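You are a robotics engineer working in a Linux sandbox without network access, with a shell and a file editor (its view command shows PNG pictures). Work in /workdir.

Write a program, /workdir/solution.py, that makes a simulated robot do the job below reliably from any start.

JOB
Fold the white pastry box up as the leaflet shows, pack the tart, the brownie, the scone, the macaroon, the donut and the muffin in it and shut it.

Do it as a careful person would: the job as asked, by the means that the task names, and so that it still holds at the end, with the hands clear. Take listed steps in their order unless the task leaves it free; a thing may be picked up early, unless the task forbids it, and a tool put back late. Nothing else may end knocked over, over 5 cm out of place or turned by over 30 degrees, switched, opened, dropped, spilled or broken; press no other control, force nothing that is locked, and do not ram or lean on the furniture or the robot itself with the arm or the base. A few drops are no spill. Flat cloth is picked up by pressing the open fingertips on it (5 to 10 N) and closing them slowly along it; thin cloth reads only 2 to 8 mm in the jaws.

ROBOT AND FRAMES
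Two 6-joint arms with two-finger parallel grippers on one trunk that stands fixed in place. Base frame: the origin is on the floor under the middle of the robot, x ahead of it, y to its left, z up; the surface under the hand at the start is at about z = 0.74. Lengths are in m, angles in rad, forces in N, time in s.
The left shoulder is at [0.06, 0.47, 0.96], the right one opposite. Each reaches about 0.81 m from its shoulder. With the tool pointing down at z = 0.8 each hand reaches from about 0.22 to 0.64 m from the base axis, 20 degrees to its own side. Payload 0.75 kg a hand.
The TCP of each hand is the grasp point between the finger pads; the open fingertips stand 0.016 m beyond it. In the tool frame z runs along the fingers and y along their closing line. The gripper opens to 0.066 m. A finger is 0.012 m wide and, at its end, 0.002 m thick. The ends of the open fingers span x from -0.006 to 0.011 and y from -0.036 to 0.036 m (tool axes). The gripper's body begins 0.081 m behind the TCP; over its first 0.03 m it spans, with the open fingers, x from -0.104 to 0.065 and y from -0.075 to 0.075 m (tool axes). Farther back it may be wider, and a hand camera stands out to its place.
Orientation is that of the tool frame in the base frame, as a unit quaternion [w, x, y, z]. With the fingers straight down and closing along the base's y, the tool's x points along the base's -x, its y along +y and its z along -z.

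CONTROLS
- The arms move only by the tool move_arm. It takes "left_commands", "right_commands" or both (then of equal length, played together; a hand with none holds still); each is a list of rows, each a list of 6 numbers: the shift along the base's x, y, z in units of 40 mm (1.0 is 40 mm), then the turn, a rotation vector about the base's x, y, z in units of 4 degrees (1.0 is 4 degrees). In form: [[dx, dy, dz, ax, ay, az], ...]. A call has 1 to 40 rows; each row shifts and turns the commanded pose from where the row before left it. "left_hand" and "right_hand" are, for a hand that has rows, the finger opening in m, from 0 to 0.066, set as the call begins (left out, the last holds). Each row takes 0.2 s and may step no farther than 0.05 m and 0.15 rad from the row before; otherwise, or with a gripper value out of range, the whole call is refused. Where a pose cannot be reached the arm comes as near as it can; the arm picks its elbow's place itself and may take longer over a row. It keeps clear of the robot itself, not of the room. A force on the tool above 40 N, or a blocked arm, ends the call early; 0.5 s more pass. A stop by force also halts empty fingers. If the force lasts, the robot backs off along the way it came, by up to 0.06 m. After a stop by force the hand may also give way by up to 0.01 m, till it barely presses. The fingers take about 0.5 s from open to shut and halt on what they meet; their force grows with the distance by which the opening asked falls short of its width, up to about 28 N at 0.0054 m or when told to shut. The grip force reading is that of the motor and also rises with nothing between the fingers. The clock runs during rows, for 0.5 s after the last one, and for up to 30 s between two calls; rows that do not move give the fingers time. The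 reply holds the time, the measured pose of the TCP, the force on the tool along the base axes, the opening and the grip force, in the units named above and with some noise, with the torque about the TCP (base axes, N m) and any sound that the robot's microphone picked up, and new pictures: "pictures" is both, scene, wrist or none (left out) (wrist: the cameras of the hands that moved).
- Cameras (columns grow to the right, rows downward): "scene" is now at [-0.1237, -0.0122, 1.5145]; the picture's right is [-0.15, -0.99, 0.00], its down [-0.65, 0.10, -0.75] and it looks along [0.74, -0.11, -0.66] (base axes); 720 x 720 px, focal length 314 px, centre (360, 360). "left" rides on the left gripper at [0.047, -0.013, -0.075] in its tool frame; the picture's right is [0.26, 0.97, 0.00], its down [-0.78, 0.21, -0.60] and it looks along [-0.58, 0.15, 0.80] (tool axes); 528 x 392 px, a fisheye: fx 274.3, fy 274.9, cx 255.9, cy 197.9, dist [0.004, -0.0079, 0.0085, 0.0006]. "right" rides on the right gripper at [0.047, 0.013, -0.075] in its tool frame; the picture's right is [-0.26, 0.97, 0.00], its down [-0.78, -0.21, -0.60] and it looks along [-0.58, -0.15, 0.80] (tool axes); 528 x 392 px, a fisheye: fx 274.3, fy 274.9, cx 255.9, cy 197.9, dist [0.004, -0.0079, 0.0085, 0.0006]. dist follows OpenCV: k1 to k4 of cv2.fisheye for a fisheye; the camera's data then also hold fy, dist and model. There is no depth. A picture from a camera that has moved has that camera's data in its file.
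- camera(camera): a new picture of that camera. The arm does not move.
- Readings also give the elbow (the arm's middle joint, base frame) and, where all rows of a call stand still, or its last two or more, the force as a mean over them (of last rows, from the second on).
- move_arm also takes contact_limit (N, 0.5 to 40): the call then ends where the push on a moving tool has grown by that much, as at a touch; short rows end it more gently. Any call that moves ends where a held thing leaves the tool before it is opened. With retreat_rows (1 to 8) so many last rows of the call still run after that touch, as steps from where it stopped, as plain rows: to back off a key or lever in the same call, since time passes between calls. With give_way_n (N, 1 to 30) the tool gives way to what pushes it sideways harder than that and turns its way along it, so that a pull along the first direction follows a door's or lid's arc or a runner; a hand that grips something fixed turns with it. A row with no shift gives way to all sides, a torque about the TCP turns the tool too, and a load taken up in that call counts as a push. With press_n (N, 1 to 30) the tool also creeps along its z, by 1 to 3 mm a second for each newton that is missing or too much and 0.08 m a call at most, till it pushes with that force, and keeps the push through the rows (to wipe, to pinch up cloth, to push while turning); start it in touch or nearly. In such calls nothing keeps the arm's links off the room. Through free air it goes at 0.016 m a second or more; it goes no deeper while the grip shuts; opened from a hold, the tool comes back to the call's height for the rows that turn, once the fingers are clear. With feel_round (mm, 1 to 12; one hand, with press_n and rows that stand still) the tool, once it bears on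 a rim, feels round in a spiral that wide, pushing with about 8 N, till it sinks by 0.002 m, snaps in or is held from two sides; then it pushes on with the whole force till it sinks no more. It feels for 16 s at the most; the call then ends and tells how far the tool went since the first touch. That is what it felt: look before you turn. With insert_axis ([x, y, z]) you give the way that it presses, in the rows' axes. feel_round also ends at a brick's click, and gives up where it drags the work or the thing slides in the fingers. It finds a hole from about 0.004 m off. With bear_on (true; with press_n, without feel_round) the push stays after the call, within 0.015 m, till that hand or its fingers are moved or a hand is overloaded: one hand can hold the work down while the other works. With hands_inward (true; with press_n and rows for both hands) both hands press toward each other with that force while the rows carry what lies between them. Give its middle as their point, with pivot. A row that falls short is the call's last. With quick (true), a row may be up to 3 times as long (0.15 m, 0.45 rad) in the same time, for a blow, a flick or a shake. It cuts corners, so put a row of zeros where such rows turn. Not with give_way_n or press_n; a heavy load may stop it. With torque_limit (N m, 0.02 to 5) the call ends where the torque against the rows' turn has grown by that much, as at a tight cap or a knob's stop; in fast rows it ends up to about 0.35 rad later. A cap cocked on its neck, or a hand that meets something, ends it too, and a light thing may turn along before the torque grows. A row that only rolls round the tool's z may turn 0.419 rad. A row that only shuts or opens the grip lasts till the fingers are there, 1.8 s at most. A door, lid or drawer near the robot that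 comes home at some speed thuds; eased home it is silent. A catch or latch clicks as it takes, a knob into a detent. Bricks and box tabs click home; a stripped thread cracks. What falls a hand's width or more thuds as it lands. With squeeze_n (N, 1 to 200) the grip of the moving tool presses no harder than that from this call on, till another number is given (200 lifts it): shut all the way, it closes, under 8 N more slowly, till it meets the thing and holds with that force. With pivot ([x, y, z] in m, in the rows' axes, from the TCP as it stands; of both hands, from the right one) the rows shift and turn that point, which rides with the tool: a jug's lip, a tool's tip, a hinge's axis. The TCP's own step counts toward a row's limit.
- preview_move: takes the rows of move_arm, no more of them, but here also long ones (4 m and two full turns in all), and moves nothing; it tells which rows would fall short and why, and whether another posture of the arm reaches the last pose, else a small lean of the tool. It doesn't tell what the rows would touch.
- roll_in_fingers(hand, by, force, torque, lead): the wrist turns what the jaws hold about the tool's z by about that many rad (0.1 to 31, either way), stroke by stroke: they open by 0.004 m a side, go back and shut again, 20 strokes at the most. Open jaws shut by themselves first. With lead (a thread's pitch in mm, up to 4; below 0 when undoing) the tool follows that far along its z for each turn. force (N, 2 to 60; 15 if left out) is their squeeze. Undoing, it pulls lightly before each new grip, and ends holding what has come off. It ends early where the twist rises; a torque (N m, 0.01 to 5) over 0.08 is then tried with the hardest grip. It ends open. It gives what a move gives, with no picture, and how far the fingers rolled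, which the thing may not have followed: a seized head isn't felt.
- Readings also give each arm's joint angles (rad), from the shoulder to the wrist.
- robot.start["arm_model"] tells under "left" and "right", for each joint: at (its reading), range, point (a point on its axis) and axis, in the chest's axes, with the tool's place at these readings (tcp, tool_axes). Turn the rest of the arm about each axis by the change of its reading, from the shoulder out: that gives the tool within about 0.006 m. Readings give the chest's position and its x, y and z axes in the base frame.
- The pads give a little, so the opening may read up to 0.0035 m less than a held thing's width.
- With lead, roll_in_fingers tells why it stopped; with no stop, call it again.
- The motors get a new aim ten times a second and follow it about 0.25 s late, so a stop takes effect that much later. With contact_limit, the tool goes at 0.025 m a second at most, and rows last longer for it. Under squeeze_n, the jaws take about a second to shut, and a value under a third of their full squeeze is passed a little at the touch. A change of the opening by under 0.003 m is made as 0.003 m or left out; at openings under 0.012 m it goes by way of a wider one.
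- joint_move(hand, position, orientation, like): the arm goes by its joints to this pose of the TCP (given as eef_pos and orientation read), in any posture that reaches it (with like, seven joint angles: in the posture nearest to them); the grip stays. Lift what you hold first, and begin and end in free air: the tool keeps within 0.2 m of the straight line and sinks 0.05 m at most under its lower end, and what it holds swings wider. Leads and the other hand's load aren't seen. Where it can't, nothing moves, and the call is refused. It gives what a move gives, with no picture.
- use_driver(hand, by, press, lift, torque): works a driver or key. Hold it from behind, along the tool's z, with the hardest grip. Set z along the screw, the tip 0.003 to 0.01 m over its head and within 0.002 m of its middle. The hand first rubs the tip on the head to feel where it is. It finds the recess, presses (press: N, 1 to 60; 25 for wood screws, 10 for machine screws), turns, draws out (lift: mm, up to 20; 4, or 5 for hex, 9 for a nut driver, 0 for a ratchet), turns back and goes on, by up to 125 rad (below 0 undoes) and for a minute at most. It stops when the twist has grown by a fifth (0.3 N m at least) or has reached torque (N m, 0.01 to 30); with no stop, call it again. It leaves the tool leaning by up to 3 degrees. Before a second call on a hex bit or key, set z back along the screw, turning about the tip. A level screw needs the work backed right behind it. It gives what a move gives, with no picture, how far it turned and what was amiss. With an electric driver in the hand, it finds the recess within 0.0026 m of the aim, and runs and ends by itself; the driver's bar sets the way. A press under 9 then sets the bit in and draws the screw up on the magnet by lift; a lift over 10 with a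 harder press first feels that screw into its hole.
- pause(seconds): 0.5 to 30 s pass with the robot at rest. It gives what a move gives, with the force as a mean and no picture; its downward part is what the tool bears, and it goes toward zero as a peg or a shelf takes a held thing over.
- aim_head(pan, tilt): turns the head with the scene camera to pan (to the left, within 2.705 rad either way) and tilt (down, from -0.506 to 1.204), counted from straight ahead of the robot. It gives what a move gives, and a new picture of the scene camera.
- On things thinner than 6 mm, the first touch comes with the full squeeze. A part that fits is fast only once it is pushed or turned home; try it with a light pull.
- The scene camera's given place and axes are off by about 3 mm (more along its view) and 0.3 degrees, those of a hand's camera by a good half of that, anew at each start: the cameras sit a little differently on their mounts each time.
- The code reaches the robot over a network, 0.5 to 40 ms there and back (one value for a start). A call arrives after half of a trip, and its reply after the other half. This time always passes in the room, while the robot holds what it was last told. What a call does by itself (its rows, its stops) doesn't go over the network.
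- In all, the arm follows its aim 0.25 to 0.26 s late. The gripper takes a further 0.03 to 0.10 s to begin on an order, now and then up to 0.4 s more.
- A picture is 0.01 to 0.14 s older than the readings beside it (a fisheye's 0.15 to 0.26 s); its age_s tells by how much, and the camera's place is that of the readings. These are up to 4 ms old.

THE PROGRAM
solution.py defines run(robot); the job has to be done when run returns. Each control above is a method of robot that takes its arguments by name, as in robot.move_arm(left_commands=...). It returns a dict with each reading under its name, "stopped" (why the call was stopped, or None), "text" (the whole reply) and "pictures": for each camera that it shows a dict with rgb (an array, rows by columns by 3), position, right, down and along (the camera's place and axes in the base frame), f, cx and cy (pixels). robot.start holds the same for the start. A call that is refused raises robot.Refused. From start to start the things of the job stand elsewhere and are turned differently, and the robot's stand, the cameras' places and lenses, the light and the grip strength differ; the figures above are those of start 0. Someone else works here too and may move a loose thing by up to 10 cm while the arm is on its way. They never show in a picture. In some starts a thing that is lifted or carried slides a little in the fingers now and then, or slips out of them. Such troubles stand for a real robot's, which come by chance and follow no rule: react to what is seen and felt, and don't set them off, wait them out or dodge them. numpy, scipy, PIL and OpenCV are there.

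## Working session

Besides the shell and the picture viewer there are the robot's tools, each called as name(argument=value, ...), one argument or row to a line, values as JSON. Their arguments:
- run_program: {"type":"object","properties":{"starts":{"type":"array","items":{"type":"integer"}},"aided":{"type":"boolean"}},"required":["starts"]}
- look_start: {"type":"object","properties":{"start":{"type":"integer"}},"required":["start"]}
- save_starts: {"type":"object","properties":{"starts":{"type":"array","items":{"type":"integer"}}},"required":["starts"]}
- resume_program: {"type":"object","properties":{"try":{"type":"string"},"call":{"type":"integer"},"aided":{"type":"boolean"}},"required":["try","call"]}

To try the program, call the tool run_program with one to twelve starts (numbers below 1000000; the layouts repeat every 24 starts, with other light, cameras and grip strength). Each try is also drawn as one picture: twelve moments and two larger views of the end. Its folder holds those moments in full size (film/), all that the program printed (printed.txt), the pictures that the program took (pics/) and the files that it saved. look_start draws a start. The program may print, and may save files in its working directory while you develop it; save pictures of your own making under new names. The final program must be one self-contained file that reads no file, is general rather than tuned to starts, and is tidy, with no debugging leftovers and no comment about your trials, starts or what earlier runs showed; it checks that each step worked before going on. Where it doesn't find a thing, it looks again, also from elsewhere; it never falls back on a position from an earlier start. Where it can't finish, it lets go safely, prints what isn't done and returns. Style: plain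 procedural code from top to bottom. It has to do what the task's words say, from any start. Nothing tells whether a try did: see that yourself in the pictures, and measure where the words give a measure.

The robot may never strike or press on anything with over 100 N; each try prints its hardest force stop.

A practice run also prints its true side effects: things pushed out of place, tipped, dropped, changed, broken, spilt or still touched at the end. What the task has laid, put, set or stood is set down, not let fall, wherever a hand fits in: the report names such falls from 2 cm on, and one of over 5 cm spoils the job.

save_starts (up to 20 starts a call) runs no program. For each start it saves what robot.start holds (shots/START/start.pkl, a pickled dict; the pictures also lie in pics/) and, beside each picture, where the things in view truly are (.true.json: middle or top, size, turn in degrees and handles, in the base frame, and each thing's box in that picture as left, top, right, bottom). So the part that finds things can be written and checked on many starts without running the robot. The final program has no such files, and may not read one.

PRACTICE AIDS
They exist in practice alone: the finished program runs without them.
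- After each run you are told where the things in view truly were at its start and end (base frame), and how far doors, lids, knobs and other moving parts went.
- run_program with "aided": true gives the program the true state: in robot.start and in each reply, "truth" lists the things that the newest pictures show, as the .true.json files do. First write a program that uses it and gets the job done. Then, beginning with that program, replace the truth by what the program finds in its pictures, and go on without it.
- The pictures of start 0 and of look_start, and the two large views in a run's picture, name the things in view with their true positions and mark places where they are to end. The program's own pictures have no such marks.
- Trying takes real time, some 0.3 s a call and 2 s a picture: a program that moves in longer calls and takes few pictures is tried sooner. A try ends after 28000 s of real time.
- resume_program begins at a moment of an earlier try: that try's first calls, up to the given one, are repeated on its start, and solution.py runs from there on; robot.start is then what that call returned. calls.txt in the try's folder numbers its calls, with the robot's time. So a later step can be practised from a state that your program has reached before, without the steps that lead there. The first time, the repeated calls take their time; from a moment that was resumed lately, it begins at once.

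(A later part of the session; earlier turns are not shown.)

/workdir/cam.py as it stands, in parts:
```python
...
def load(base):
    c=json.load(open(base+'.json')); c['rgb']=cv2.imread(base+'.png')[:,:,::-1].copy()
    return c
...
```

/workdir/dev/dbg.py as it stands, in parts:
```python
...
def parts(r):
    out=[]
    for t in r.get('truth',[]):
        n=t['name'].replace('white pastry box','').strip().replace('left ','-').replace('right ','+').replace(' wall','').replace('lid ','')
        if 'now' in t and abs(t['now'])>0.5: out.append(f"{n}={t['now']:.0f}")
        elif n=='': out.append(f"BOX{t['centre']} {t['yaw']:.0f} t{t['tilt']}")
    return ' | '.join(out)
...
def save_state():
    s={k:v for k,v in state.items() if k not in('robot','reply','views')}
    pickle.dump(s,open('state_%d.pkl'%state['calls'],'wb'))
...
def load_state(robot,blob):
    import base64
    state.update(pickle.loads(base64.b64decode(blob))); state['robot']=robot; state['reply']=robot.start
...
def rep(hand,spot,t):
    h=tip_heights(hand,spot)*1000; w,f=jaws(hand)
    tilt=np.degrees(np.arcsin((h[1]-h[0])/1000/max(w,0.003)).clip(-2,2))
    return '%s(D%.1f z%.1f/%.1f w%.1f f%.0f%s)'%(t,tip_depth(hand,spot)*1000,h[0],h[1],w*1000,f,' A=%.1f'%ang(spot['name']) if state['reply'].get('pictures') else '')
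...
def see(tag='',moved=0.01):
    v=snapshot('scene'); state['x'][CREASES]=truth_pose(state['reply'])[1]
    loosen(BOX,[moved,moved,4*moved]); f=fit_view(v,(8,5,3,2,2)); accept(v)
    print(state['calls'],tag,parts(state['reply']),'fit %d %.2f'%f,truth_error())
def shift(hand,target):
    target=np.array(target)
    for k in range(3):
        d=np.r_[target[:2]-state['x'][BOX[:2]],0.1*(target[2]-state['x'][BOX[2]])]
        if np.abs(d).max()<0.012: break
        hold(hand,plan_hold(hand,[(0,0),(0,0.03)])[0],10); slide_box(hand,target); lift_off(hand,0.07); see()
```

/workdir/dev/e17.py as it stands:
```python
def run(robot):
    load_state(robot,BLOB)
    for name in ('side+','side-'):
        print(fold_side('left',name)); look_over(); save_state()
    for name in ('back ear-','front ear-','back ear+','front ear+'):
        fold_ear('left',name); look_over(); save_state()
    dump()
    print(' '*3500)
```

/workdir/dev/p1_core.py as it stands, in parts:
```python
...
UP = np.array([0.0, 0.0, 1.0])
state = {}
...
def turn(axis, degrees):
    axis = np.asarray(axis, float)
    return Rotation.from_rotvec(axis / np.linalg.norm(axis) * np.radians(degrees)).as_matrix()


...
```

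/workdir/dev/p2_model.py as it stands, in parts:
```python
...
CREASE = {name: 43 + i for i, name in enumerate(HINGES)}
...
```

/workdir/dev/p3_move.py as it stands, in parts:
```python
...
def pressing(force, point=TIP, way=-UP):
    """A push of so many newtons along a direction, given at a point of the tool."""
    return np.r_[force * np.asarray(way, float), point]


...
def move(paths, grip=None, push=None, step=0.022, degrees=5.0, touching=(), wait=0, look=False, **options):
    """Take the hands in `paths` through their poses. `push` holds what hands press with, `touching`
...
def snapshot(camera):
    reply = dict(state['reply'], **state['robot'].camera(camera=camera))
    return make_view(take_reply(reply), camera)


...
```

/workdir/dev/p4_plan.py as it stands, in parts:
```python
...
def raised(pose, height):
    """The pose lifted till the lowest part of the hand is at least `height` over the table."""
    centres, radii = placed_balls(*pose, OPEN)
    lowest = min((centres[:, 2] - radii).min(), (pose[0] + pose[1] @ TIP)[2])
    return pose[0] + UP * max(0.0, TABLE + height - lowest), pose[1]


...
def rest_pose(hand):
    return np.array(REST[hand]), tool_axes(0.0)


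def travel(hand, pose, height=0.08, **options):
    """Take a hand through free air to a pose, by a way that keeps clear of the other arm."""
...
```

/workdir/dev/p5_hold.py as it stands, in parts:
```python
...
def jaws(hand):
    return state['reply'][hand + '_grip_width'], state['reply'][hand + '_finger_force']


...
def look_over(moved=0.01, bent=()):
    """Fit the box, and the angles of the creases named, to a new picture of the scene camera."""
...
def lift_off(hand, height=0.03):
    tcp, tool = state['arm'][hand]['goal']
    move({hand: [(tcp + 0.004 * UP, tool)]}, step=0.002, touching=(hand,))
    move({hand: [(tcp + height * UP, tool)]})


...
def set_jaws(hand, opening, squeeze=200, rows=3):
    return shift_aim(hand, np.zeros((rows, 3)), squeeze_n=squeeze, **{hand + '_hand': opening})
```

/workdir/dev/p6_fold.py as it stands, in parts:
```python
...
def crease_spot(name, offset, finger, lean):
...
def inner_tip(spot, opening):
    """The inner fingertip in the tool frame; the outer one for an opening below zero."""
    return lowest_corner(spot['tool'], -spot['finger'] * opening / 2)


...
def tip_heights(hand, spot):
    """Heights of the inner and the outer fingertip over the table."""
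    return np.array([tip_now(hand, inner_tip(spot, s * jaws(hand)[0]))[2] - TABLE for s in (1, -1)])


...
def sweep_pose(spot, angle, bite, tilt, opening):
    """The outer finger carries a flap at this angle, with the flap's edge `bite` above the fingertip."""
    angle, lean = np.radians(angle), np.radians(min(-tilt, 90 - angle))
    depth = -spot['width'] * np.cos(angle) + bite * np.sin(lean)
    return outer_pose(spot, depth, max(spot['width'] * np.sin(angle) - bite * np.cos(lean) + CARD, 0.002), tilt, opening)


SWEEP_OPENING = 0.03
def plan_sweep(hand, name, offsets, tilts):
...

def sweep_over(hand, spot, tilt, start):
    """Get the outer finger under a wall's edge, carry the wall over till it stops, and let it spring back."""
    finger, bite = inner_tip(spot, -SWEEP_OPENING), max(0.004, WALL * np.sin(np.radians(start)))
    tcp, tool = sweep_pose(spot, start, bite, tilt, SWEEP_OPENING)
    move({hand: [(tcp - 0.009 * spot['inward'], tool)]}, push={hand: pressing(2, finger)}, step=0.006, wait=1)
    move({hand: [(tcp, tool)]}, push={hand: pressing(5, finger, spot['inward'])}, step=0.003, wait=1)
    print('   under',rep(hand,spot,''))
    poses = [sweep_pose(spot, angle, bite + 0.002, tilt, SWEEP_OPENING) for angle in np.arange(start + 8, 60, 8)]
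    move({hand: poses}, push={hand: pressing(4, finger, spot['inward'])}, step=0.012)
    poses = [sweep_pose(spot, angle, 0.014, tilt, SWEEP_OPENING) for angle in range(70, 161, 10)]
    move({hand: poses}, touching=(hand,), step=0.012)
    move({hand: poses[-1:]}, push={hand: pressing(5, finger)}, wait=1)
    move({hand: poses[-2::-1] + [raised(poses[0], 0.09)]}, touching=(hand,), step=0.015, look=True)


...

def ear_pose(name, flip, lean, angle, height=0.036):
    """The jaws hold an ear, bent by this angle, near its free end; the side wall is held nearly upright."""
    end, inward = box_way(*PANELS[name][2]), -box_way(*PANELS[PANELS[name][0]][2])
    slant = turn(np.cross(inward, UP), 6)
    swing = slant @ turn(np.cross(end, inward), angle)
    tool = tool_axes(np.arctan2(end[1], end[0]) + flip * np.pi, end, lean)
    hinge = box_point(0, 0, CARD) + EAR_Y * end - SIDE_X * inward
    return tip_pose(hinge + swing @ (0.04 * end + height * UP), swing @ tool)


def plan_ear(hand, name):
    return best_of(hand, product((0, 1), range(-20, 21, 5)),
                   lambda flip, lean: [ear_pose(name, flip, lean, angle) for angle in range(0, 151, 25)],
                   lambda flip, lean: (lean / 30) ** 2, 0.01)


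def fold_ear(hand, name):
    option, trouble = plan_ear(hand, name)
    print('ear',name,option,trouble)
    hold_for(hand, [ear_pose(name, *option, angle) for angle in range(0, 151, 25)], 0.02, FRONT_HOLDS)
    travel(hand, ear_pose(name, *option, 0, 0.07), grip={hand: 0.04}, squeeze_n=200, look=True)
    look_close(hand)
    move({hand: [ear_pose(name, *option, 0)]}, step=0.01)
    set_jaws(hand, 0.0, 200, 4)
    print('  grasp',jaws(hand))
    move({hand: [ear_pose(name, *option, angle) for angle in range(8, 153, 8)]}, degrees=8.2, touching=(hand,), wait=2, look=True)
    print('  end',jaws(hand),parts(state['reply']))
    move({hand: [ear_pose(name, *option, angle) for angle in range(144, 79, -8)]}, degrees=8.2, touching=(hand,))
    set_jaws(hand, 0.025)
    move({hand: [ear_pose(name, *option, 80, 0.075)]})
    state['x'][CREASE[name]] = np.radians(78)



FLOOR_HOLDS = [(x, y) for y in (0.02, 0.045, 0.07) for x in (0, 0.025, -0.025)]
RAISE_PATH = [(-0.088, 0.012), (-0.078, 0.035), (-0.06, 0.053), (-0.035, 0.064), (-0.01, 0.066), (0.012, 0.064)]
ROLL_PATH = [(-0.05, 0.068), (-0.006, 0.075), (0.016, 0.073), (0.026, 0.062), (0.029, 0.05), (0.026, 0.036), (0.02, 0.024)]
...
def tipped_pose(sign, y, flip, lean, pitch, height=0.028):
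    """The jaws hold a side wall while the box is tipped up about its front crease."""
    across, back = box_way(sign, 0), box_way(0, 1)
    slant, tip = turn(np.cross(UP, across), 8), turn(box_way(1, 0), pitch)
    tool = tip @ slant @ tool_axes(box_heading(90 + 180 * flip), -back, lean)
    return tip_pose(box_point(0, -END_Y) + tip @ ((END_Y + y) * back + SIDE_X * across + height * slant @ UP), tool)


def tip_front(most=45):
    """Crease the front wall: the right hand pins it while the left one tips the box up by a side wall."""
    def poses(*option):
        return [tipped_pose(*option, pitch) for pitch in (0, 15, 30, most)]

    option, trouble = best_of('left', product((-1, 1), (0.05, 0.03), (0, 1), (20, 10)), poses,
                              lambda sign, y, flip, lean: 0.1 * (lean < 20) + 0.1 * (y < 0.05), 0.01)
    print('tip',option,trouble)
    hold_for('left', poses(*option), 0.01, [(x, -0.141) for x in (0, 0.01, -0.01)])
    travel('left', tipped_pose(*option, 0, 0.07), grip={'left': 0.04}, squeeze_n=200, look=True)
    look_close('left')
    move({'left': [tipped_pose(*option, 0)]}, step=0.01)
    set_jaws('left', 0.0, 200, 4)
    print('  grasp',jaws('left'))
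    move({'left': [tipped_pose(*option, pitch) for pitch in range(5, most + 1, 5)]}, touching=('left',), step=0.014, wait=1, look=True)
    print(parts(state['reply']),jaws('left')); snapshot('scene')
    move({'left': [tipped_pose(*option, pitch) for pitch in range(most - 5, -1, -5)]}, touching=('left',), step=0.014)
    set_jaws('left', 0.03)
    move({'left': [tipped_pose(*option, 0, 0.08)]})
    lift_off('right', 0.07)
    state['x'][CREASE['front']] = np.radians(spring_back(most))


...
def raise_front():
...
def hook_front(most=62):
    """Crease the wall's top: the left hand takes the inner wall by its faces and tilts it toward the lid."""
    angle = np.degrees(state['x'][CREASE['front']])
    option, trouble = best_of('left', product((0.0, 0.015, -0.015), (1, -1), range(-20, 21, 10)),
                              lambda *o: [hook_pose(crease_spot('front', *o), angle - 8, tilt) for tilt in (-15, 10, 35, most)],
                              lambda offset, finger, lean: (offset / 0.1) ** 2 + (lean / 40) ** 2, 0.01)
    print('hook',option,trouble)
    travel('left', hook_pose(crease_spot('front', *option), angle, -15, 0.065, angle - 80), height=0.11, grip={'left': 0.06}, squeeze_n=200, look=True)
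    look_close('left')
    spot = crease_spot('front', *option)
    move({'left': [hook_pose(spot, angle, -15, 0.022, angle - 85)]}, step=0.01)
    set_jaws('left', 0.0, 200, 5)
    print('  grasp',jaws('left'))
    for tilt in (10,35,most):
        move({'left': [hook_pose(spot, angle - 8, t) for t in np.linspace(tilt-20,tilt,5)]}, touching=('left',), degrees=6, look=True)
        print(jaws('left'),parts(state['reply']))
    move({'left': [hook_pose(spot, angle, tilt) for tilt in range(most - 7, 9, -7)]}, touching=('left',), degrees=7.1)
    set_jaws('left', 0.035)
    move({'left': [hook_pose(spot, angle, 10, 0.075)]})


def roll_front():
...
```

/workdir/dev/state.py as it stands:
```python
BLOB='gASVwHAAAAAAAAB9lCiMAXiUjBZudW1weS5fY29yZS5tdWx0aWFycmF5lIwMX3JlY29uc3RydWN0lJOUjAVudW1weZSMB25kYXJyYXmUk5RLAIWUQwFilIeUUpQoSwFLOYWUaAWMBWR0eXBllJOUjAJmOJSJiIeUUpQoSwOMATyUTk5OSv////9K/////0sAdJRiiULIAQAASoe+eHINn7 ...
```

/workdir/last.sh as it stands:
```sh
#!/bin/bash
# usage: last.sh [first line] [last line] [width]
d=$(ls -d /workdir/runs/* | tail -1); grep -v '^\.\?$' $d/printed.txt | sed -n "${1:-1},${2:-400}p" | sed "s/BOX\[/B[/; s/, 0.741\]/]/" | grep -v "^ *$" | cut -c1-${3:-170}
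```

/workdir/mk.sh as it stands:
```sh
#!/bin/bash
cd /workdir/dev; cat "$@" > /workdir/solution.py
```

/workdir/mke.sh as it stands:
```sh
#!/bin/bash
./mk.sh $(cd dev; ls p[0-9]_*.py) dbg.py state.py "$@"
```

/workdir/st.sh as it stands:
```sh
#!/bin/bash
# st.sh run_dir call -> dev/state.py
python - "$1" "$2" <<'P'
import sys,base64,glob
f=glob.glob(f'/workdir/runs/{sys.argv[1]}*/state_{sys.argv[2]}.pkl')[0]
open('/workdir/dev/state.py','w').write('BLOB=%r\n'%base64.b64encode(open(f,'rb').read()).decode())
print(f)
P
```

View /workdir/start0/pics/000_scene.png

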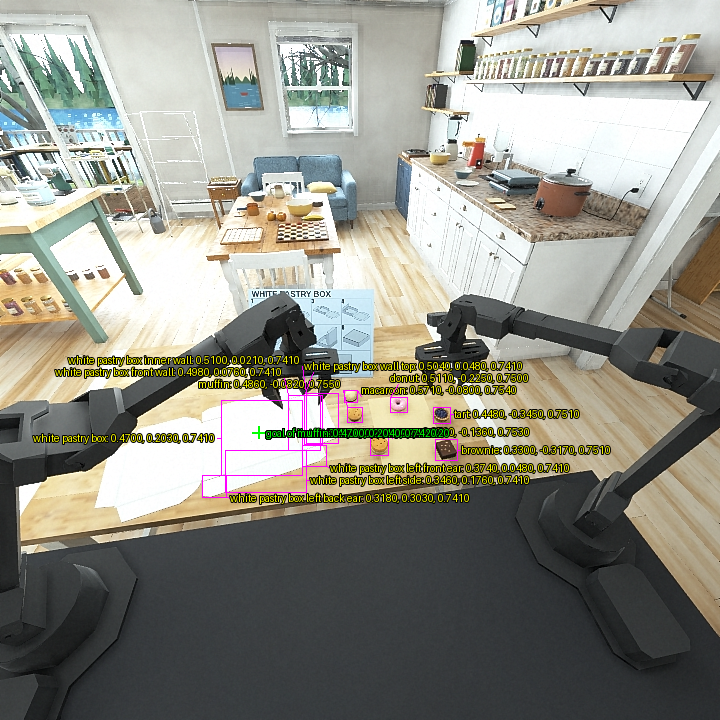

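```bash
cd /workdir && ./last.sh 1 60 220; ls pics | head -50; ls runs | tail -12; cat shots/0/pics/*scene.true.json | python -c "
import json,sys
d=json.load(sys.stdin)
for t in d['things']: print({k:v for k,v in t.items() if k!='box'})
" | cut -c1-260
```

```text
sweep side+ (0.03, -1, 10, -6) 0.2103450795677759
12 (D60.3 z21.6/18.7 w30.5 f2 A=148.8) [8.9, -3.0, 12.8] B[0.409, 0.26] -6 t0 | +side=149 | +back ear=-15 | +front ear=-14 | -side=77
  set B[0.407, 0.261] -6 t0 | +side=83 | +back ear=-3 | +front ear=-3 | -side=77
24 (D62.4 z19.8/17.0 w30.8 f2 A=151.2) [9.6, -4.1, 22.1] B[0.407, 0.261] -6 t0 | +side=151 | +back ear=-20 | +front ear=-20 | -side=77
  set B[0.407, 0.261] -6 t0 | +side=86 | +back ear=-7 | +front ear=-7 | -side=77
24 (D62.4 z18.9/16.1 w31.1 f4 A=152.0) [12.1, -4.7, 19.4] B[0.407, 0.261] -5 t0 | +side=152 | +back ear=-23 | +front ear=-22 | -side=77
  set B[0.405, 0.262] -5 t0 | +side=90 | +back ear=-47 | +front ear=-47 | -side=77
24 (D68.7 z13.1/9.9 w31.1 f4 A=163.6) [10.8, -5.5, 10.3] B[0.403, 0.262] -5 t0 | +side=164 | +back ear=-68 | +front ear=-67 | -side=77
  set B[0.403, 0.263] -4 t0 | +side=86 | +back ear=-47 | +front ear=-47 | -side=77
132  B[0.403, 0.263] -4 t0 | +side=85 | +back ear=-47 | +front ear=-47 | -side=77 fit 355 0.96 [-2.1  5.2  7.7]
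grip.png
m.png
m1.png
m2.png
top0.png
top1.png
031_start5
032_start5
033_start5
034_start5
035_start5
036_start5
037_start5
038_start5
039_start5
040_start5
041_start5
042_start5
{'name': 'white pastry box', 'centre': [0.47, 0.203, 0.741], 'size': [0.202, 0.209, 0.002], 'yaw': 12.0, 'tilt': 0, 'foot_top_z': [0.74, 0.742]}
{'name': 'tart', 'centre': [0.448, -0.345, 0.751], 'size': [0.05, 0.049, 0.021], 'yaw': -91.0, 'tilt': 0, 'foot_top_z': [0.74, 0.761]}
{'name': 'white pastry box inside', 'top': [0.47, 0.204, 0.742], 'size': [0.176, 0.176], 'yaw': 12.0}
{'name': 'brownie', 'centre': [0.33, -0.317, 0.751], 'size': [0.046, 0.044, 0.022], 'yaw': 6.0, 'tilt': 0, 'foot_top_z': [0.74, 0.761]}
{'name': 'scone', 'centre': [0.37, -0.136, 0.753], 'size': [0.049, 0.048, 0.027], 'yaw': -136.0, 'tilt': 0, 'foot_top_z': [0.74, 0.767]}
{'name': 'macaroon', 'centre': [0.571, -0.08, 0.754], 'size': [0.042, 0.041, 0.028], 'yaw': 81.0, 'tilt': 0, 'foot_top_z': [0.74, 0.768]}
{'name': 'donut', 'centre': [0.511, -0.225, 0.75], 'size': [0.054, 0.051, 0.02], 'yaw': -161.0, 'tilt': 0, 'foot_top_z': [0.74, 0.76]}
{'name': 'muffin', 'centre': [0.486, -0.082, 0.755], 'size': [0.048, 0.046, 0.03], 'yaw': -104.0, 'tilt': 0, 'foot_top_z': [0.74, 0.77]}
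{'name': 'white pastry box left front ear', 'centre': [0.374, 0.048, 0.741], 'handles': [[0.389, 0.028, 0.741]], 'moves': 'turns', 'axis': [-0.98, -0.21, 0.0], 'pivot': [0.367, 0.076, 0.741], 'now': -0.0, 'shut_open': [90.0, 0.0]}
{'name': 'white pastry box left side', 'centre': [0.346, 0.176, 0.741], 'moves': 'turns', 'axis': [-0.21, 0.98, 0.0], 'pivot': [0.371, 0.182, 0.741], 'now': 0.0, 'shut_open': [90.0, 0.0]}
{'name': 'white pastry box front wall', 'centre': [0.498, 0.076, 0.741], 'moves': 'turns', 'axis': [-0.98, -0.21, 0.0], 'pivot': [0.492, 0.101, 0.741], 'now': -0.0, 'shut_open': [90.0, 0.0]}
{'name': 'white pastry box wall top', 'centre': [0.504, 0.048, 0.741], 'moves': 'turns', 'axis': [-0.98, -0.21, 0.0], 'pivot': [0.503, 0.05, 0.741], 'now': -0.0, 'shut_open': [90.0, 0.0]}
{'name': 'white pastry box inner wall', 'centre': [0.51, 0.021, 0.741], 'handles': [[0.513, 0.003, 0.741]], 'moves': 'turns', 'axis': [-0.98, -0.21, 0.0], 'pivot': [0.504, 0.046, 0.741], 'now': -0.0, 'shut_open': [90.0, 0.0]}
{'name': 'white pastry box left back ear', 'centre': [0.318, 0.303, 0.741], 'handles': [[0.324, 0.326, 0.741]], 'moves': 'turns', 'axis': [0.98, 0.21, 0.0], 'pivot': [0.324, 0.276, 0.741], 'now': 0.0, 'shut_open': [90.0, 0.0]}
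```

```bash
cd /workdir
python - <<'P'
import re
s=open('dev/p6_fold.py').read()
s=s.replace('''    move({hand: poses[-1:]}, push={hand: pressing(5, finger)}, wait=1)
    move({hand: poses[-2::-1]''','''    press_flat(hand, spot, tilt)
    move({hand: poses[-2::-1]''')
s=s.replace('''def sweep_over(hand, spot, tilt, start):''','''def press_flat(hand, spot, tilt, force=27, patience=14):
    """Bear on a flap that has been swept over till it lies nearly flat."""
    finger = inner_tip(spot, -SWEEP_OPENING)
    for _ in range(patience):
        move({hand: [sweep_pose(spot, 170, 0.011, tilt, SWEEP_OPENING)]}, push={hand: pressing(force, finger)}, wait=8, look=True)
        print('   flat',rep(hand,spot,''),state['reply'][hand+'_ft_force'],parts(state['reply']))
        if tip_heights(hand, spot)[1] < 0.009:
            return True
    return False


def sweep_over(hand, spot, tilt, start):''')
s=s.replace("ear_pose(name, *option, 0, 0.07), grip={hand: 0.04}","ear_pose(name, *option, -30, 0.07), grip={hand: 0.055}")
s=s.replace("move({hand: [ear_pose(name, *option, 0)]}, step=0.01)","move({hand: [ear_pose(name, *option, -30)]}, step=0.01)")
s=s.replace("for angle in range(8, 153, 8)]}","for angle in range(-24, 153, 8)]}")
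s=s.replace("for angle in range(0, 151, 25)]","for angle in range(-30, 151, 30)]")
open('dev/p6_fold.py','w').write(s)
P
cat > dev/e20.py <<'E'
def run(robot):
    load_state(robot,BLOB); hand='left'
    for name in ('side+','side-'):
        option, tilt, poses = plan_sweep(hand, name, (0.0, 0.03,-0.03), (-12,-18))
        spot=crease_spot(name,*option)
        travel(hand,sweep_pose(spot,45,0.014,tilt,SWEEP_OPENING),grip={hand:SWEEP_OPENING})
        poses=[sweep_pose(spot,a,0.014,tilt,SWEEP_OPENING) for a in range(60,161,10)]
        move({hand:poses},touching=(hand,),step=0.012)
        press_flat(hand,spot,tilt)
        move({hand:poses[-2::-1]+[raised(poses[0],0.09)]},touching=(hand,),step=0.015)
        see()
    save_state()
    for name in ('back ear-','front ear-','back ear+','front ear+'):
        fold_ear('left',name); see(); save_state()
    print(' '*3500)
E
./mke.sh e20.py
```

```text
(no output)
```

resume_program(
  try="035_start5",
  call=116,
  aided=true,
)

```text
start 5: the program ran to its end; ended at 305 s after 48 calls; force stops 1, the hardest at 43 N; side effects: none; picture: runs/043_start5/film.png
truly, at the start (base frame, m): white pastry box middle [0.415, 0.226, 0.741], turned -4.0 degrees; tart middle [0.314, -0.241, 0.751], turned -155.0 degrees; white pastry box inside top [0.415, 0.227, 0.742], turned -4.0 degrees; brownie middle [0.333, -0.323, 0.751], turned -35.0 degrees; scone middle [0.337, -0.135, 0.753], turned -80.0 degrees; macaroon middle [0.547, -0.065, 0.754], turned -7.0 degrees; donut middle [0.428, -0.306, 0.75], turned 150.0 degrees; muffin middle [0.493, -0.182, 0.755], turned 65.0 degrees; white pastry box left front ear middle [0.28, 0.103, 0.741], turned to -0.0 degrees (shut 90.0, open 0.0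); white pastry box front wall middle [0.406, 0.095, 0.741], turned to -0.0 degrees (shut 90.0, open 0.0); white pastry box wall top middle [0.405, 0.067, 0.741], turned to -0.0 degrees (shut 90.0, open 0.0); white pastry box inner wall middle [0.403, 0.039, 0.741], turned to -0.0 degrees (shut 90.0, open 0.0); white pastry box left side middle [0.288, 0.234, 0.741], turned to 0.0 degrees (shut 90.0, open 0.0); white pastry box right front ear middle [0.533, 0.086, 0.741], turned to -0.0 degrees (shut 90.0, open 0.0); white pastry box right side middle [0.542, 0.217, 0.741], turned to 0.0 degrees (shut 90.0, open 0.0); white pastry box left back ear middle [0.298, 0.364, 0.741], turned to 0.0 degrees (shut 90.0, open 0.0)
truly, at the end (base frame, m): white pastry box middle [0.551, 0.285, 0.741], turned -80.0 degrees; tart middle [0.314, -0.241, 0.751], turned -155.0 degrees; white pastry box inside top [0.552, 0.286, 0.742], turned -80.0 degrees; brownie middle [0.333, -0.323, 0.751], turned -35.0 degrees; scone middle [0.337, -0.135, 0.753], turned -80.0 degrees; donut middle [0.428, -0.306, 0.75], turned 150.0 degrees; muffin middle [0.493, -0.182, 0.755], turned 65.0 degrees; white pastry box right front ear middle [0.45, 0.145, 0.766], turned to -40.4 degrees (shut 90.0, open 0.0); white pastry box right side middle [0.569, 0.185, 0.767], turned to 87.6 degrees (shut 90.0, open 0.0); white pastry box front wall middle [0.422, 0.263, 0.741], turned to 0.3 degrees (shut 90.0, open 0.0); white pastry box wall top middle [0.394, 0.258, 0.741], turned to 0.6 degrees (shut 90.0, open 0.0); white pastry box inner wall middle [0.367, 0.253, 0.742], turned to 0.7 degrees (shut 90.0, open 0.0); white pastry box right back ear middle [0.695, 0.193, 0.766], turned to -31.0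 degrees (shut 90.0, open 0.0); white pastry box left side middle [0.533, 0.391, 0.766], turned to 76.2 degrees (shut 90.0, open 0.0); white pastry box left front ear middle [0.403, 0.368, 0.766], turned to 1.1 degrees (shut 90.0, open 0.0); white pastry box back wall middle [0.68, 0.308, 0.741], turned to -0.0 degrees (shut 90.0, open 0.0)
truly, parts that move: white pastry box left front ear turns from 90 (shut) to 0 (open) degrees: -0 at the start, -0.5 to 1.4 on the way, 1.1 at the end; white pastry box front wall turns from 90 (shut) to 0 (open) degrees: -0 at the start, -0.5 to 0.3 on the way, 0.3 at the end; white pastry box wall top turns from 90 (shut) to 0 (open) degrees: -0 at the start, -0.2 to 0.9 on the way, 0.6 at the end; white pastry box inner wall turns from 90 (shut) to 0 (open) degrees: -0 at the start, -0 to 0.9 on the way, 0.7 at the end; white pastry box left side turns from 90 (shut) to 0 (open) degrees: 0 at the start, 0 to 100 on the way, 76.2 at the end; white pastry box right front ear turns from 90 (shut) to 0 (open) degrees: -0 at the start, -81.8 to -0 on the way, -40.4 at the end; white pastry box right side turns from 90 (shut) to 0 (open) degrees: 0 at the start, 0 to 168 on the way, 87.6 at the end; white pastry box left back ear turns from 90 (shut) to 0 (open) degrees: 0 at the start, -0.4 to 1.4 on the way, 1.3 at the end
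```

```bash
cd /workdir && ./last.sh 1 80 200
```

```text
sweep side+ (0.03, -1, 10, -12) 0.49671657163482485
  !! 119 ['stopped in row 6 (left hand): the force on the tool passed its limit at 43 N (the readings are from after the stop); the commanded pose is now the mea']
   flat (D60.0 z23.9/18.8 w29.7 f0 A=149.6) [-4.4, 1.7, 6.3] B[0.409, 0.26] -6 t0 | +side=150 | +back ear=-20 | +front ear=-20 | -side=77
   flat (D64.6 z18.5/12.8 w31.1 f3 A=159.8) [13.4, -4.1, 27.0] B[0.408, 0.26] -6 t0 | +side=160 | +back ear=-46 | +front ear=-46 | -side=77
   flat (D68.2 z14.0/8.1 w30.8 f2 A=168.0) [11.1, -5.1, 27.0] B[0.406, 0.261] -6 t0 | +side=168 | +back ear=-82 | +front ear=-82 | -side=77
123  B[0.404, 0.262] -6 t0 | +side=93 | +back ear=-41 | +front ear=-40 | -side=77 fit 366 0.96 [-2.4  5.4 10.9]
sweep side- (-0.03, 1, -40, -12) 1.027212091117386
   flat (D61.5 z7.1/1.4 w29.7 f0 A=77.1) [-2.3, 3.1, 19.1] B[0.438, 0.258] -10 t0 | -side=77 | +front ear=-40 | +side=93
128  B[0.436, 0.258] -9 t0 | -side=60 | +front ear=-40 | +side=93 fit 73 0.23 [-22.4  13.3 121.6]
ear back ear- (0, 0) 0.5607710196374622
   look 3 0.03 step [0. 0. 0.] vs truth [-22.5  13.3 123.6]
  grasp (0.0, 24.9)
  end (0.0, 24.5) B[0.46, 0.233] -10 t0 | -back ear=1 | -side=66 | +front ear=-40
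136  B[0.46, 0.233] -10 t0 | -back ear=1 | -side=70 | +front ear=-40 fit 70 0.19 [-41.2  49.6 140.2]
ear front ear- (0, 0) 0.0
   hold [  57.9 -188.1   17.2] 0.9006937977230336 0.021177798472862927
   look 0 0.00 step [0. 0. 0.] vs truth [-41.1  49.7 139.7]
  grasp (0.0, 21.3)
  end (0.0, 21.6) B[0.466, 0.235] -12 t0 | -side=77 | +front ear=-40 | -front ear=1 | +side=93 | -back ear=1
148  B[0.466, 0.235] -12 t0 | -front ear=1 | +front ear=-40 | -side=78 | +side=93 | -back ear=1 fit 79 0.19 [-35.9  52.1 216.4]
ear back ear+ (1, 0) 0.0
   look 8 0.04 step [0. 0. 0.] vs truth [-36.   51.9 217. ]
  grasp (0.0, 24.1)
  end (0.0, 24.0) B[0.466, 0.235] -12 t0 | +front ear=-40 | +back ear=-41 | -back ear=1 | -front ear=1
156  B[0.466, 0.235] -12 t0 | +front ear=-40 | -front ear=1 | +back ear=-41 | -back ear=1 fit 88 0.19 [-33.9  51.1 224.4]
ear front ear+ (1, 10) 0.7979424701791694
   look 10 0.05 step [0. 0. 0.] vs truth [-33.8  51.1 224. ]
  grasp (0.0146, 31.1)
  end (0.0008, 30.5) B[0.641, 0.205, 0.744] -149 t1 | +front ear=-40 | +side=94 | wall top=1 | +back ear=-31 | inner=1 | -front ear=1 | -side=76
164  B[0.551, 0.285] -80 t0 | +front ear=-40 | +side=88 | wall top=1 | inner=1 | +back ear=-31 | -side=76 | -front ear=1 fit 95 0.22 [-111.6    2.6 1443. ]
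```

```bash
cd /workdir && python - <<'P'
s=open('dev/p6_fold.py').read()
a=s.index('def press_flat'); b=s.index('def sweep_over')
s=s[:a]+'''def press_flat(hand, spot, tilt, force=25, patience=10):
    """Bear on a flap that has been swept over till it lies nearly flat."""
    finger = inner_tip(spot, -SWEEP_OPENING)
    for _ in range(patience):
        height = tip_heights(hand, spot)[1]
        if height < 0.009:
            return True
        angle = 180 - np.degrees(np.arcsin(np.clip((height - 0.002) / 0.042, 0, 1)))
        move({hand: [sweep_pose(spot, angle + 3, 0.011, tilt, SWEEP_OPENING)]}, push={hand: pressing(force, finger)}, wait=8)
        print('   flat',rep(hand,spot,''),state['reply'][hand+'_ft_force'])
    return False


'''+s[b:]
open('dev/p6_fold.py','w').write(s)
P
./st.sh 034 98; ./mke.sh e17.py
```

```text
/workdir/runs/034_start5/state_98.pkl
```

resume_program(
  try="034_start5",
  call=98,
  aided=true,
)

```text
start 5: the program ran to its end; ended at 313 s after 70 calls; force stops 4, the hardest at 40 N; side effects: tart box inner is still touched; picture: runs/044_start5/film.png
truly, at the start (base frame, m): white pastry box middle [0.415, 0.226, 0.741], turned -4.0 degrees; tart middle [0.314, -0.241, 0.751], turned -155.0 degrees; white pastry box inside top [0.415, 0.227, 0.742], turned -4.0 degrees; brownie middle [0.333, -0.323, 0.751], turned -35.0 degrees; scone middle [0.337, -0.135, 0.753], turned -80.0 degrees; macaroon middle [0.547, -0.065, 0.754], turned -7.0 degrees; donut middle [0.428, -0.306, 0.75], turned 150.0 degrees; muffin middle [0.493, -0.182, 0.755], turned 65.0 degrees; white pastry box left front ear middle [0.28, 0.103, 0.741], turned to -0.0 degrees (shut 90.0, open 0.0); white pastry box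 front wall middle [0.406, 0.095, 0.741], turned to -0.0 degrees (shut 90.0, open 0.0); white pastry box wall top middle [0.405, 0.067, 0.741], turned to -0.0 degrees (shut 90.0, open 0.0); white pastry box inner wall middle [0.403, 0.039, 0.741], turned to -0.0 degrees (shut 90.0, open 0.0); white pastry box left side middle [0.288, 0.234, 0.741], turned to 0.0 degrees (shut 90.0, open 0.0); white pastry box right front ear middle [0.533, 0.086, 0.741], turned to -0.0 degrees (shut 90.0, open 0.0); white pastry box right side middle [0.542, 0.217, 0.741], turned to 0.0 degrees (shut 90.0, open 0.0); white pastry box left back ear middle [0.298, 0.364, 0.741], turned to 0.0 degrees (shut 90.0, open 0.0)
truly, at the end (base frame, m): white pastry box middle [0.407, 0.255, 0.741], turned -9.0 degrees; tart middle [0.314, -0.241, 0.751], turned -155.0 degrees; white pastry box inside top [0.407, 0.256, 0.742], turned -9.0 degrees; brownie middle [0.333, -0.323, 0.751], turned -35.0 degrees; scone middle [0.337, -0.135, 0.753], turned -80.0 degrees; macaroon middle [0.547, -0.065, 0.754], turned -7.0 degrees; donut middle [0.428, -0.306, 0.75], turned 150.0 degrees; white pastry box inner wall middle [0.378, 0.07, 0.741], turned to 0.1 degrees (shut 90.0, open 0.0); white pastry box wall top middle [0.382, 0.098, 0.741], turned to -0.1 degrees (shut 90.0, open 0.0); white pastry box right front ear middle [0.465, 0.137, 0.77], turned to 79.0 degrees (shut 90.0, open 0.0); white pastry box front wall middle [0.386, 0.126, 0.741], turned to -0.0 degrees (shut 90.0, open 0.0); white pastry box left front ear middle [0.315, 0.159, 0.77], turned to 77.7 degrees (shut 90.0, open 0.0); white pastry box right side middle [0.509, 0.239, 0.767], turned to 83.4 degrees (shut 90.0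, open 0.0); white pastry box left side middle [0.304, 0.271, 0.767], turned to 83.1 degrees (shut 90.0, open 0.0); white pastry box right back ear middle [0.499, 0.349, 0.77], turned to 78.9 degrees (shut 90.0, open 0.0); white pastry box back wall middle [0.427, 0.384, 0.741], turned to 0.0 degrees (shut 90.0, open 0.0)
truly, parts that move: white pastry box left front ear turns from 90 (shut) to 0 (open) degrees: -0 at the start, -73.8 to 149.4 on the way, 77.7 at the end; white pastry box front wall turns from 90 (shut) to 0 (open) degrees: -0 at the start, -4.2 to 1 on the way, -0 at the end; white pastry box wall top turns from 90 (shut) to 0 (open) degrees: -0 at the start, -0.3 to 1.5 on the way, -0.1 at the end; white pastry box inner wall turns from 90 (shut) to 0 (open) degrees: -0 at the start, -0 to 2.3 on the way, 0.1 at the end; white pastry box left side turns from 90 (shut) to 0 (open) degrees: 0 at the start, 0 to 164.4 on the way, 83.1 at the end; white pastry box right front ear turns from 90 (shut) to 0 (open) degrees: -0 at the start, -81.9 to 151.9 on the way, 79 at the end; white pastry box right side turns from 90 (shut) to 0 (open) degrees: 0 at the start, 0 to 167.9 on the way, 83.4 at the end; white pastry box left back ear turns from 90 (shut) to 0 (open) degrees: 0 at the start, -67.2 to 151.3 on the way, 78.7 at the end
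```

```bash
cd /workdir && ./last.sh 1 80 200
```

```text
sweep side+ (0.03, -1, 10, -12) 0.3967569231993006
   hold [  -0.1 -182.2   18.4] 0.3051471772651912 0.13421382929918663
   look 68 0.68 step [ 3.9 -3.1 -2.9] vs truth [1.  1.2 5.7]
   under (D-18.4 z8.9/2.7 w30.5 f2)
   flat (D66.1 z24.3/18.3 w31.1 f3) [12.7, -4.8, 14.6]
   flat (D67.5 z21.3/15.3 w30.8 f3) [12.8, -6.5, 15.9]
   flat (D69.0 z17.1/10.9 w30.5 f1) [8.4, -6.9, 15.8]
   flat (D69.2 z13.9/8.2 w30.0 f0) [10.2, -4.8, 22.9]
   judge side+ 10.342312228157192 162 0 19 11.0 true 97.1
   judge side+ 45 164 1 17 44.0 true 97.1
   judge side+ 79 203 18 25 79.0 true 97.1
True
111 over B[0.401, 0.261] -4 t0 | +side=97 | +back ear=-42 | +front ear=-41 | -side=13 share 0.87 [399.8 265.9 -65.4] [-1.1  5.4 10.1] []
sweep side- (-0.06, 1, -40, -12) 1.1909895488907787
   look 16 0.76 step [3.1 0.1 4.3] vs truth [ 1.8  5.4 15.7]
   under (D-19.4 z9.5/3.2 w30.2 f1)
   flat (D56.4 z20.3/14.7 w29.4 f0) [-7.4, -5.7, 24.8]
   flat (D57.6 z18.1/12.3 w29.4 f0) [-7.7, -4.6, 27.8]
   flat (D59.2 z15.3/9.4 w30.0 f0) [-10.1, -1.7, 32.5]
   flat (D59.5 z15.3/9.3 w30.0 f0) [-12.4, 0.0, 37.5]
   flat (D59.7 z15.3/9.3 w30.0 f0) [-11.6, 0.6, 38.4]
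  !! 122 ['stopped in row 9 (left hand): the force on the tool passed its limit at 40 N (the readings are from after the stop); the commanded pose is now the mea']
   flat (D60.4 z16.2/10.0 w30.8 f2) [-2.5, 5.3, 11.5]
  !! 123 ['stopped in row 3 (left hand): the force on the tool passed its limit at 40 N (the readings are from after the stop); the commanded pose is now the mea']
   flat (D61.4 z16.6/10.5 w30.5 f2) [-2.4, 4.6, 10.1]
  !! 124 ['stopped in row 5 (left hand): the force on the tool passed its limit at 40 N (the readings are from after the stop); the commanded pose is now the mea']
   flat (D62.2 z16.4/10.3 w30.5 f1) [-1.1, 4.1, 9.9]
  !! 125 ['stopped in row 5 (left hand): the force on the tool passed its limit at 40 N (the readings are from after the stop); the commanded pose is now the mea']
   flat (D63.7 z16.6/10.5 w30.5 f1) [-2.4, 4.0, 9.5]
   flat (D63.7 z15.5/9.5 w30.0 f0) [-12.8, -3.5, 36.4]
   judge side- 14.486888395580326 33 1 21 14.0 true 90.2
   judge side- 45 32 0 23 45.0 true 90.2
   judge side- 79 32 0 9 79.0 true 90.2
True
128 over B[0.412, 0.26] -6 t0 | -back ear=-37 | -side=90 | -front ear=-41 | +front ear=-41 | +side=97 share 0.74 [ 410.2  264.8 -103.8] [-2.2  5.1  8. ] []
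ear back ear- (0, 0) 0.5476968511036676
   look 45 0.70 step [ 0.7  1.  -3.6] vs truth [-1.5  6.   5.3]
  grasp (0.0008, 31.0)
  end (0.0008, 31.2) B[0.404, 0.262, 0.743] -8 t0 | inner=1 | -back ear=151 | front=-2 | -side=84 | -front ear=-42 | +side=97 | +back ear=-42
136 over B[0.402, 0.256] -7 t0 | front=-1 | -back ear=79 | +front ear=-41 | -side=83 | -front ear=-42 share 0.80 [ 400.3  261.5 -118.2] [-1.4  5.6 10.1] []
ear front ear- (0, 0) 0.0
   hold [  60.2 -188.5   17.2] 0.5524285194364255 0.03232228737803439
   look 17 0.45 step [ 1.1 -0.2  1.4] vs truth [-0.4  5.4 10.8]
  grasp (0.0008, 30.8)
  end (0.0008, 30.6) B[0.397, 0.255, 0.743] -6 t0 | -front ear=149 | inner=1 | wall top=1 | -side=83 | front=-1 | +front ear=-41 | -back ear=79 | +side=97 | back=-1
148 over B[0.397, 0.255] -6 t0 | -front ear=78 | front=-1 | +front ear=-41 | -side=83 | +side=97 | -back ear=79 share 0.92 [396.2 260.1 -97.4] [-1.   5.3 11. ] []
ear back ear+ (1, 0) 0.0
   look 147 0.69 step [ 2.5  0.7 -7. ] vs truth [1.3 6.  4. ]
  grasp (0.0008, 30.9)
  end (0.0008, 31.0) B[0.4, 0.254, 0.744] -7 t0 | +back ear=152 | inner=2 | wall top=2 | +side=85 | front=-4 | +front ear=-41 | -front ear=78 | -back ear=79
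156 over B[0.403, 0.256] -8 t0 | +back ear=79 | front=-1 | +front ear=-41 | +side=85 | -front ear=78 | -back ear=79 share 0.88 [ 401.1  261.3 -132.2] [-2.5  5.4  8.7] []
ear front ear+ (1, 10) 0.567309318367979
   hold [ -30.  -182.2   18.4] 0.1995572374644139 0.04396433560047757
   look 99 0.67 step [ 2.2 -1.  -4.1] vs truth [0.1 4.3 3.8]
  grasp (0.0008, 31.2)
  end (0.0008, 30.5) B[0.405, 0.255, 0.745] -8 t0 | +front ear=152 | inner=2 | wall top=2 | front=-3 | +side=83 | -front ear=78 | +back ear=79 | -side=83 | back=-1
168 over B[0.407, 0.255] -9 t0 | +front ear=79 | -front ear=78 | +side=83 | -side=83 | +back ear=79 share 0.91 [ 404.1  259.8 -148. ] [-2.7  5.   8.1] []
```

```bash
cd /workdir && python - <<'P'
s=open('dev/p6_fold.py').read()
s=s.replace("def ear_pose(name, flip, lean, angle, height=0.036):","def ear_pose(name, flip, lean, angle, height=0.036, slant=4):")
s=s.replace("slant = turn(np.cross(inward, UP), 6)\n    swing = slant @ turn","swing = turn(np.cross(inward, UP), slant) @ turn")
s=s.replace('''    move({hand: [ear_pose(name, *option, angle) for angle in range(144, 79, -8)]}, degrees=8.2, touching=(hand,))
    set_jaws(hand, 0.025)
    move({hand: [ear_pose(name, *option, 80, 0.075)]})''','''    move({hand: [ear_pose(name, *option, angle, slant=(angle - 112) / 8) for angle in range(144, 79, -8)]}, degrees=8.2, touching=(hand,))
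    set_jaws(hand, 0.025)
    move({hand: [ear_pose(name, *option, 80, 0.075, 0)]})''')
s=s.replace("slant, tip = turn(np.cross(UP, across), 8), turn","slant, tip = turn(np.cross(UP, across), 0), turn")
s=s.replace('''    print(parts(state['reply']),jaws('left')); snapshot('scene')
    move({'left': [tipped_pose(*option, pitch) for pitch in range(most - 5, -1, -5)]}, touching=('left',), step=0.014)
    set_jaws('left', 0.03)
    move({'left': [tipped_pose(*option, 0, 0.08)]})
    lift_off('right', 0.07)
''','''    print(parts(state['reply']),jaws('left')); snapshot('scene')
    move({'left': [tipped_pose(*option, pitch) for pitch in range(most - 5, 19, -5)]}, touching=('left',), step=0.014)
    lift_off('right', 0.07)
    move({'left': [tipped_pose(*option, pitch) for pitch in range(15, -1, -5)]}, touching=('left',), step=0.014)
    set_jaws('left', 0.03)
    move({'left': [tipped_pose(*option, 0, 0.08)]})
''')
s=s.replace("RAISE_PATH = [(-0.088, 0.012), (-0.078, 0.035), (-0.06, 0.053), (-0.035, 0.064), (-0.01, 0.066), (0.012, 0.064)]","RAISE_PATH = [(-0.088, 0.012), (-0.078, 0.035), (-0.06, 0.053), (-0.035, 0.064), (-0.012, 0.066)]")
s=s.replace("angle - 8","angle - 18")
open('dev/p6_fold.py','w').write(s)
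P
cat > dev/e21.py <<'E'
def run(robot):
    load_state(robot,BLOB)
    for name in ('side+','side-'): state['x'][CREASE[name]]=np.radians(90)
    for name in ('back ear-','front ear-','back ear+','front ear+'): state['x'][CREASE[name]]=np.radians(-41)
    for name in ('back ear-','front ear-','back ear+','front ear+'):
        fold_ear('left',name); look_over()
    save_state()
    lift_off('right',0.07); shift('left',(0.41,0.22,0.0)); save_state()
    tip_front(); see(); save_state()
    raise_front(); see(); save_state()
    lift_off('left',0.07); travel('right',rest_pose('right'),height=0.12)
    hook_front(); see(); save_state()
    shift('left',(0.41,0.155,0.0)); save_state()
    roll_front(); see(); save_state()
    print(' '*3500)
E
./st.sh 044 128; ./mke.sh e21.py
```

```text
/workdir/runs/044_start5/state_128.pkl
```

resume_program(
  try="044_start5",
  call=128,
  aided=true,
)

```text
start 5: the program ran to its end; ended at 452 s after 117 calls; force stops 5, the hardest at 62 N; side effects: tart box is still touched; tart box left front ear is still touched; picture: runs/045_start5/film.png
truly, at the start (base frame, m): white pastry box middle [0.415, 0.226, 0.741], turned -4.0 degrees; tart middle [0.314, -0.241, 0.751], turned -155.0 degrees; white pastry box inside top [0.415, 0.227, 0.742], turned -4.0 degrees; brownie middle [0.333, -0.323, 0.751], turned -35.0 degrees; scone middle [0.337, -0.135, 0.753], turned -80.0 degrees; macaroon middle [0.547, -0.065, 0.754], turned -7.0 degrees; donut middle [0.428, -0.306, 0.75], turned 150.0 degrees; muffin middle [0.493, -0.182, 0.755], turned 65.0 degrees; white pastry box left front ear middle [0.28, 0.103, 0.741], turned to -0.0 degrees (shut 90.0, open 0.0); white pastry box front wall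 middle [0.406, 0.095, 0.741], turned to -0.0 degrees (shut 90.0, open 0.0); white pastry box wall top middle [0.405, 0.067, 0.741], turned to -0.0 degrees (shut 90.0, open 0.0); white pastry box inner wall middle [0.403, 0.039, 0.741], turned to -0.0 degrees (shut 90.0, open 0.0); white pastry box left side middle [0.288, 0.234, 0.741], turned to 0.0 degrees (shut 90.0, open 0.0); white pastry box right front ear middle [0.533, 0.086, 0.741], turned to -0.0 degrees (shut 90.0, open 0.0); white pastry box right side middle [0.542, 0.217, 0.741], turned to 0.0 degrees (shut 90.0, open 0.0); white pastry box left back ear middle [0.298, 0.364, 0.741], turned to 0.0 degrees (shut 90.0, open 0.0)
truly, at the end (base frame, m): white pastry box middle [0.415, 0.145, 0.741], turned -8.0 degrees; tart middle [0.314, -0.241, 0.751], turned -155.0 degrees; white pastry box inside top [0.416, 0.146, 0.742], turned -8.0 degrees; brownie middle [0.333, -0.323, 0.751], turned -35.0 degrees; scone middle [0.337, -0.135, 0.753], turned -80.0 degrees; macaroon middle [0.547, -0.065, 0.754], turned -7.0 degrees; donut middle [0.428, -0.306, 0.75], turned 150.0 degrees; muffin middle [0.493, -0.182, 0.755], turned 65.0 degrees; white pastry box left front ear middle [0.327, 0.052, 0.77], turned to 86.0 degrees (shut 90.0, open 0.0); white pastry box front wall middle [0.397, 0.016, 0.747], turned to 13.7 degrees (shut 90.0, open 0.0); white pastry box wall top middle [0.394, -0.011, 0.754], turned to 1.3 degrees (shut 90.0, open 0.0); white pastry box inner wall middle [0.393, -0.019, 0.779], turned to 61.1 degrees (shut 90.0, open 0.0); white pastry box right front ear middle [0.472, 0.035, 0.766], turned to 91.1 degrees (shut 90.0, open 0.0); white pastry box left side middle [0.312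, 0.16, 0.767], turned to 83.2 degrees (shut 90.0, open 0.0); white pastry box right side middle [0.515, 0.131, 0.767], turned to 91.6 degrees (shut 90.0, open 0.0); white pastry box back wall middle [0.433, 0.275, 0.741], turned to 0.0 degrees (shut 90.0, open 0.0)
truly, parts that move: white pastry box left front ear turns from 90 (shut) to 0 (open) degrees: -0 at the start, -73.8 to 149.3 on the way, 86 at the end; white pastry box front wall turns from 90 (shut) to 0 (open) degrees: -0 at the start, -3.7 to 80.4 on the way, 13.7 at the end; white pastry box wall top turns from 90 (shut) to 0 (open) degrees: -0 at the start, -0.4 to 5.9 on the way, 1.3 at the end; white pastry box inner wall turns from 90 (shut) to 0 (open) degrees: -0 at the start, -0.4 to 116.7 on the way, 61.1 at the end; white pastry box left side turns from 90 (shut) to 0 (open) degrees: 0 at the start, 0 to 164.4 on the way, 83.2 at the end; white pastry box right front ear turns from 90 (shut) to 0 (open) degrees: -0 at the start, -81.9 to 151 on the way, 91.1 at the end; white pastry box right side turns from 90 (shut) to 0 (open) degrees: 0 at the start, 0 to 167.9 on the way, 91.6 at the end; white pastry box left back ear turns from 90 (shut) to 0 (open) degrees: 0 at the start, -67.2 to 151 on the way, 77.6 at the end
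```

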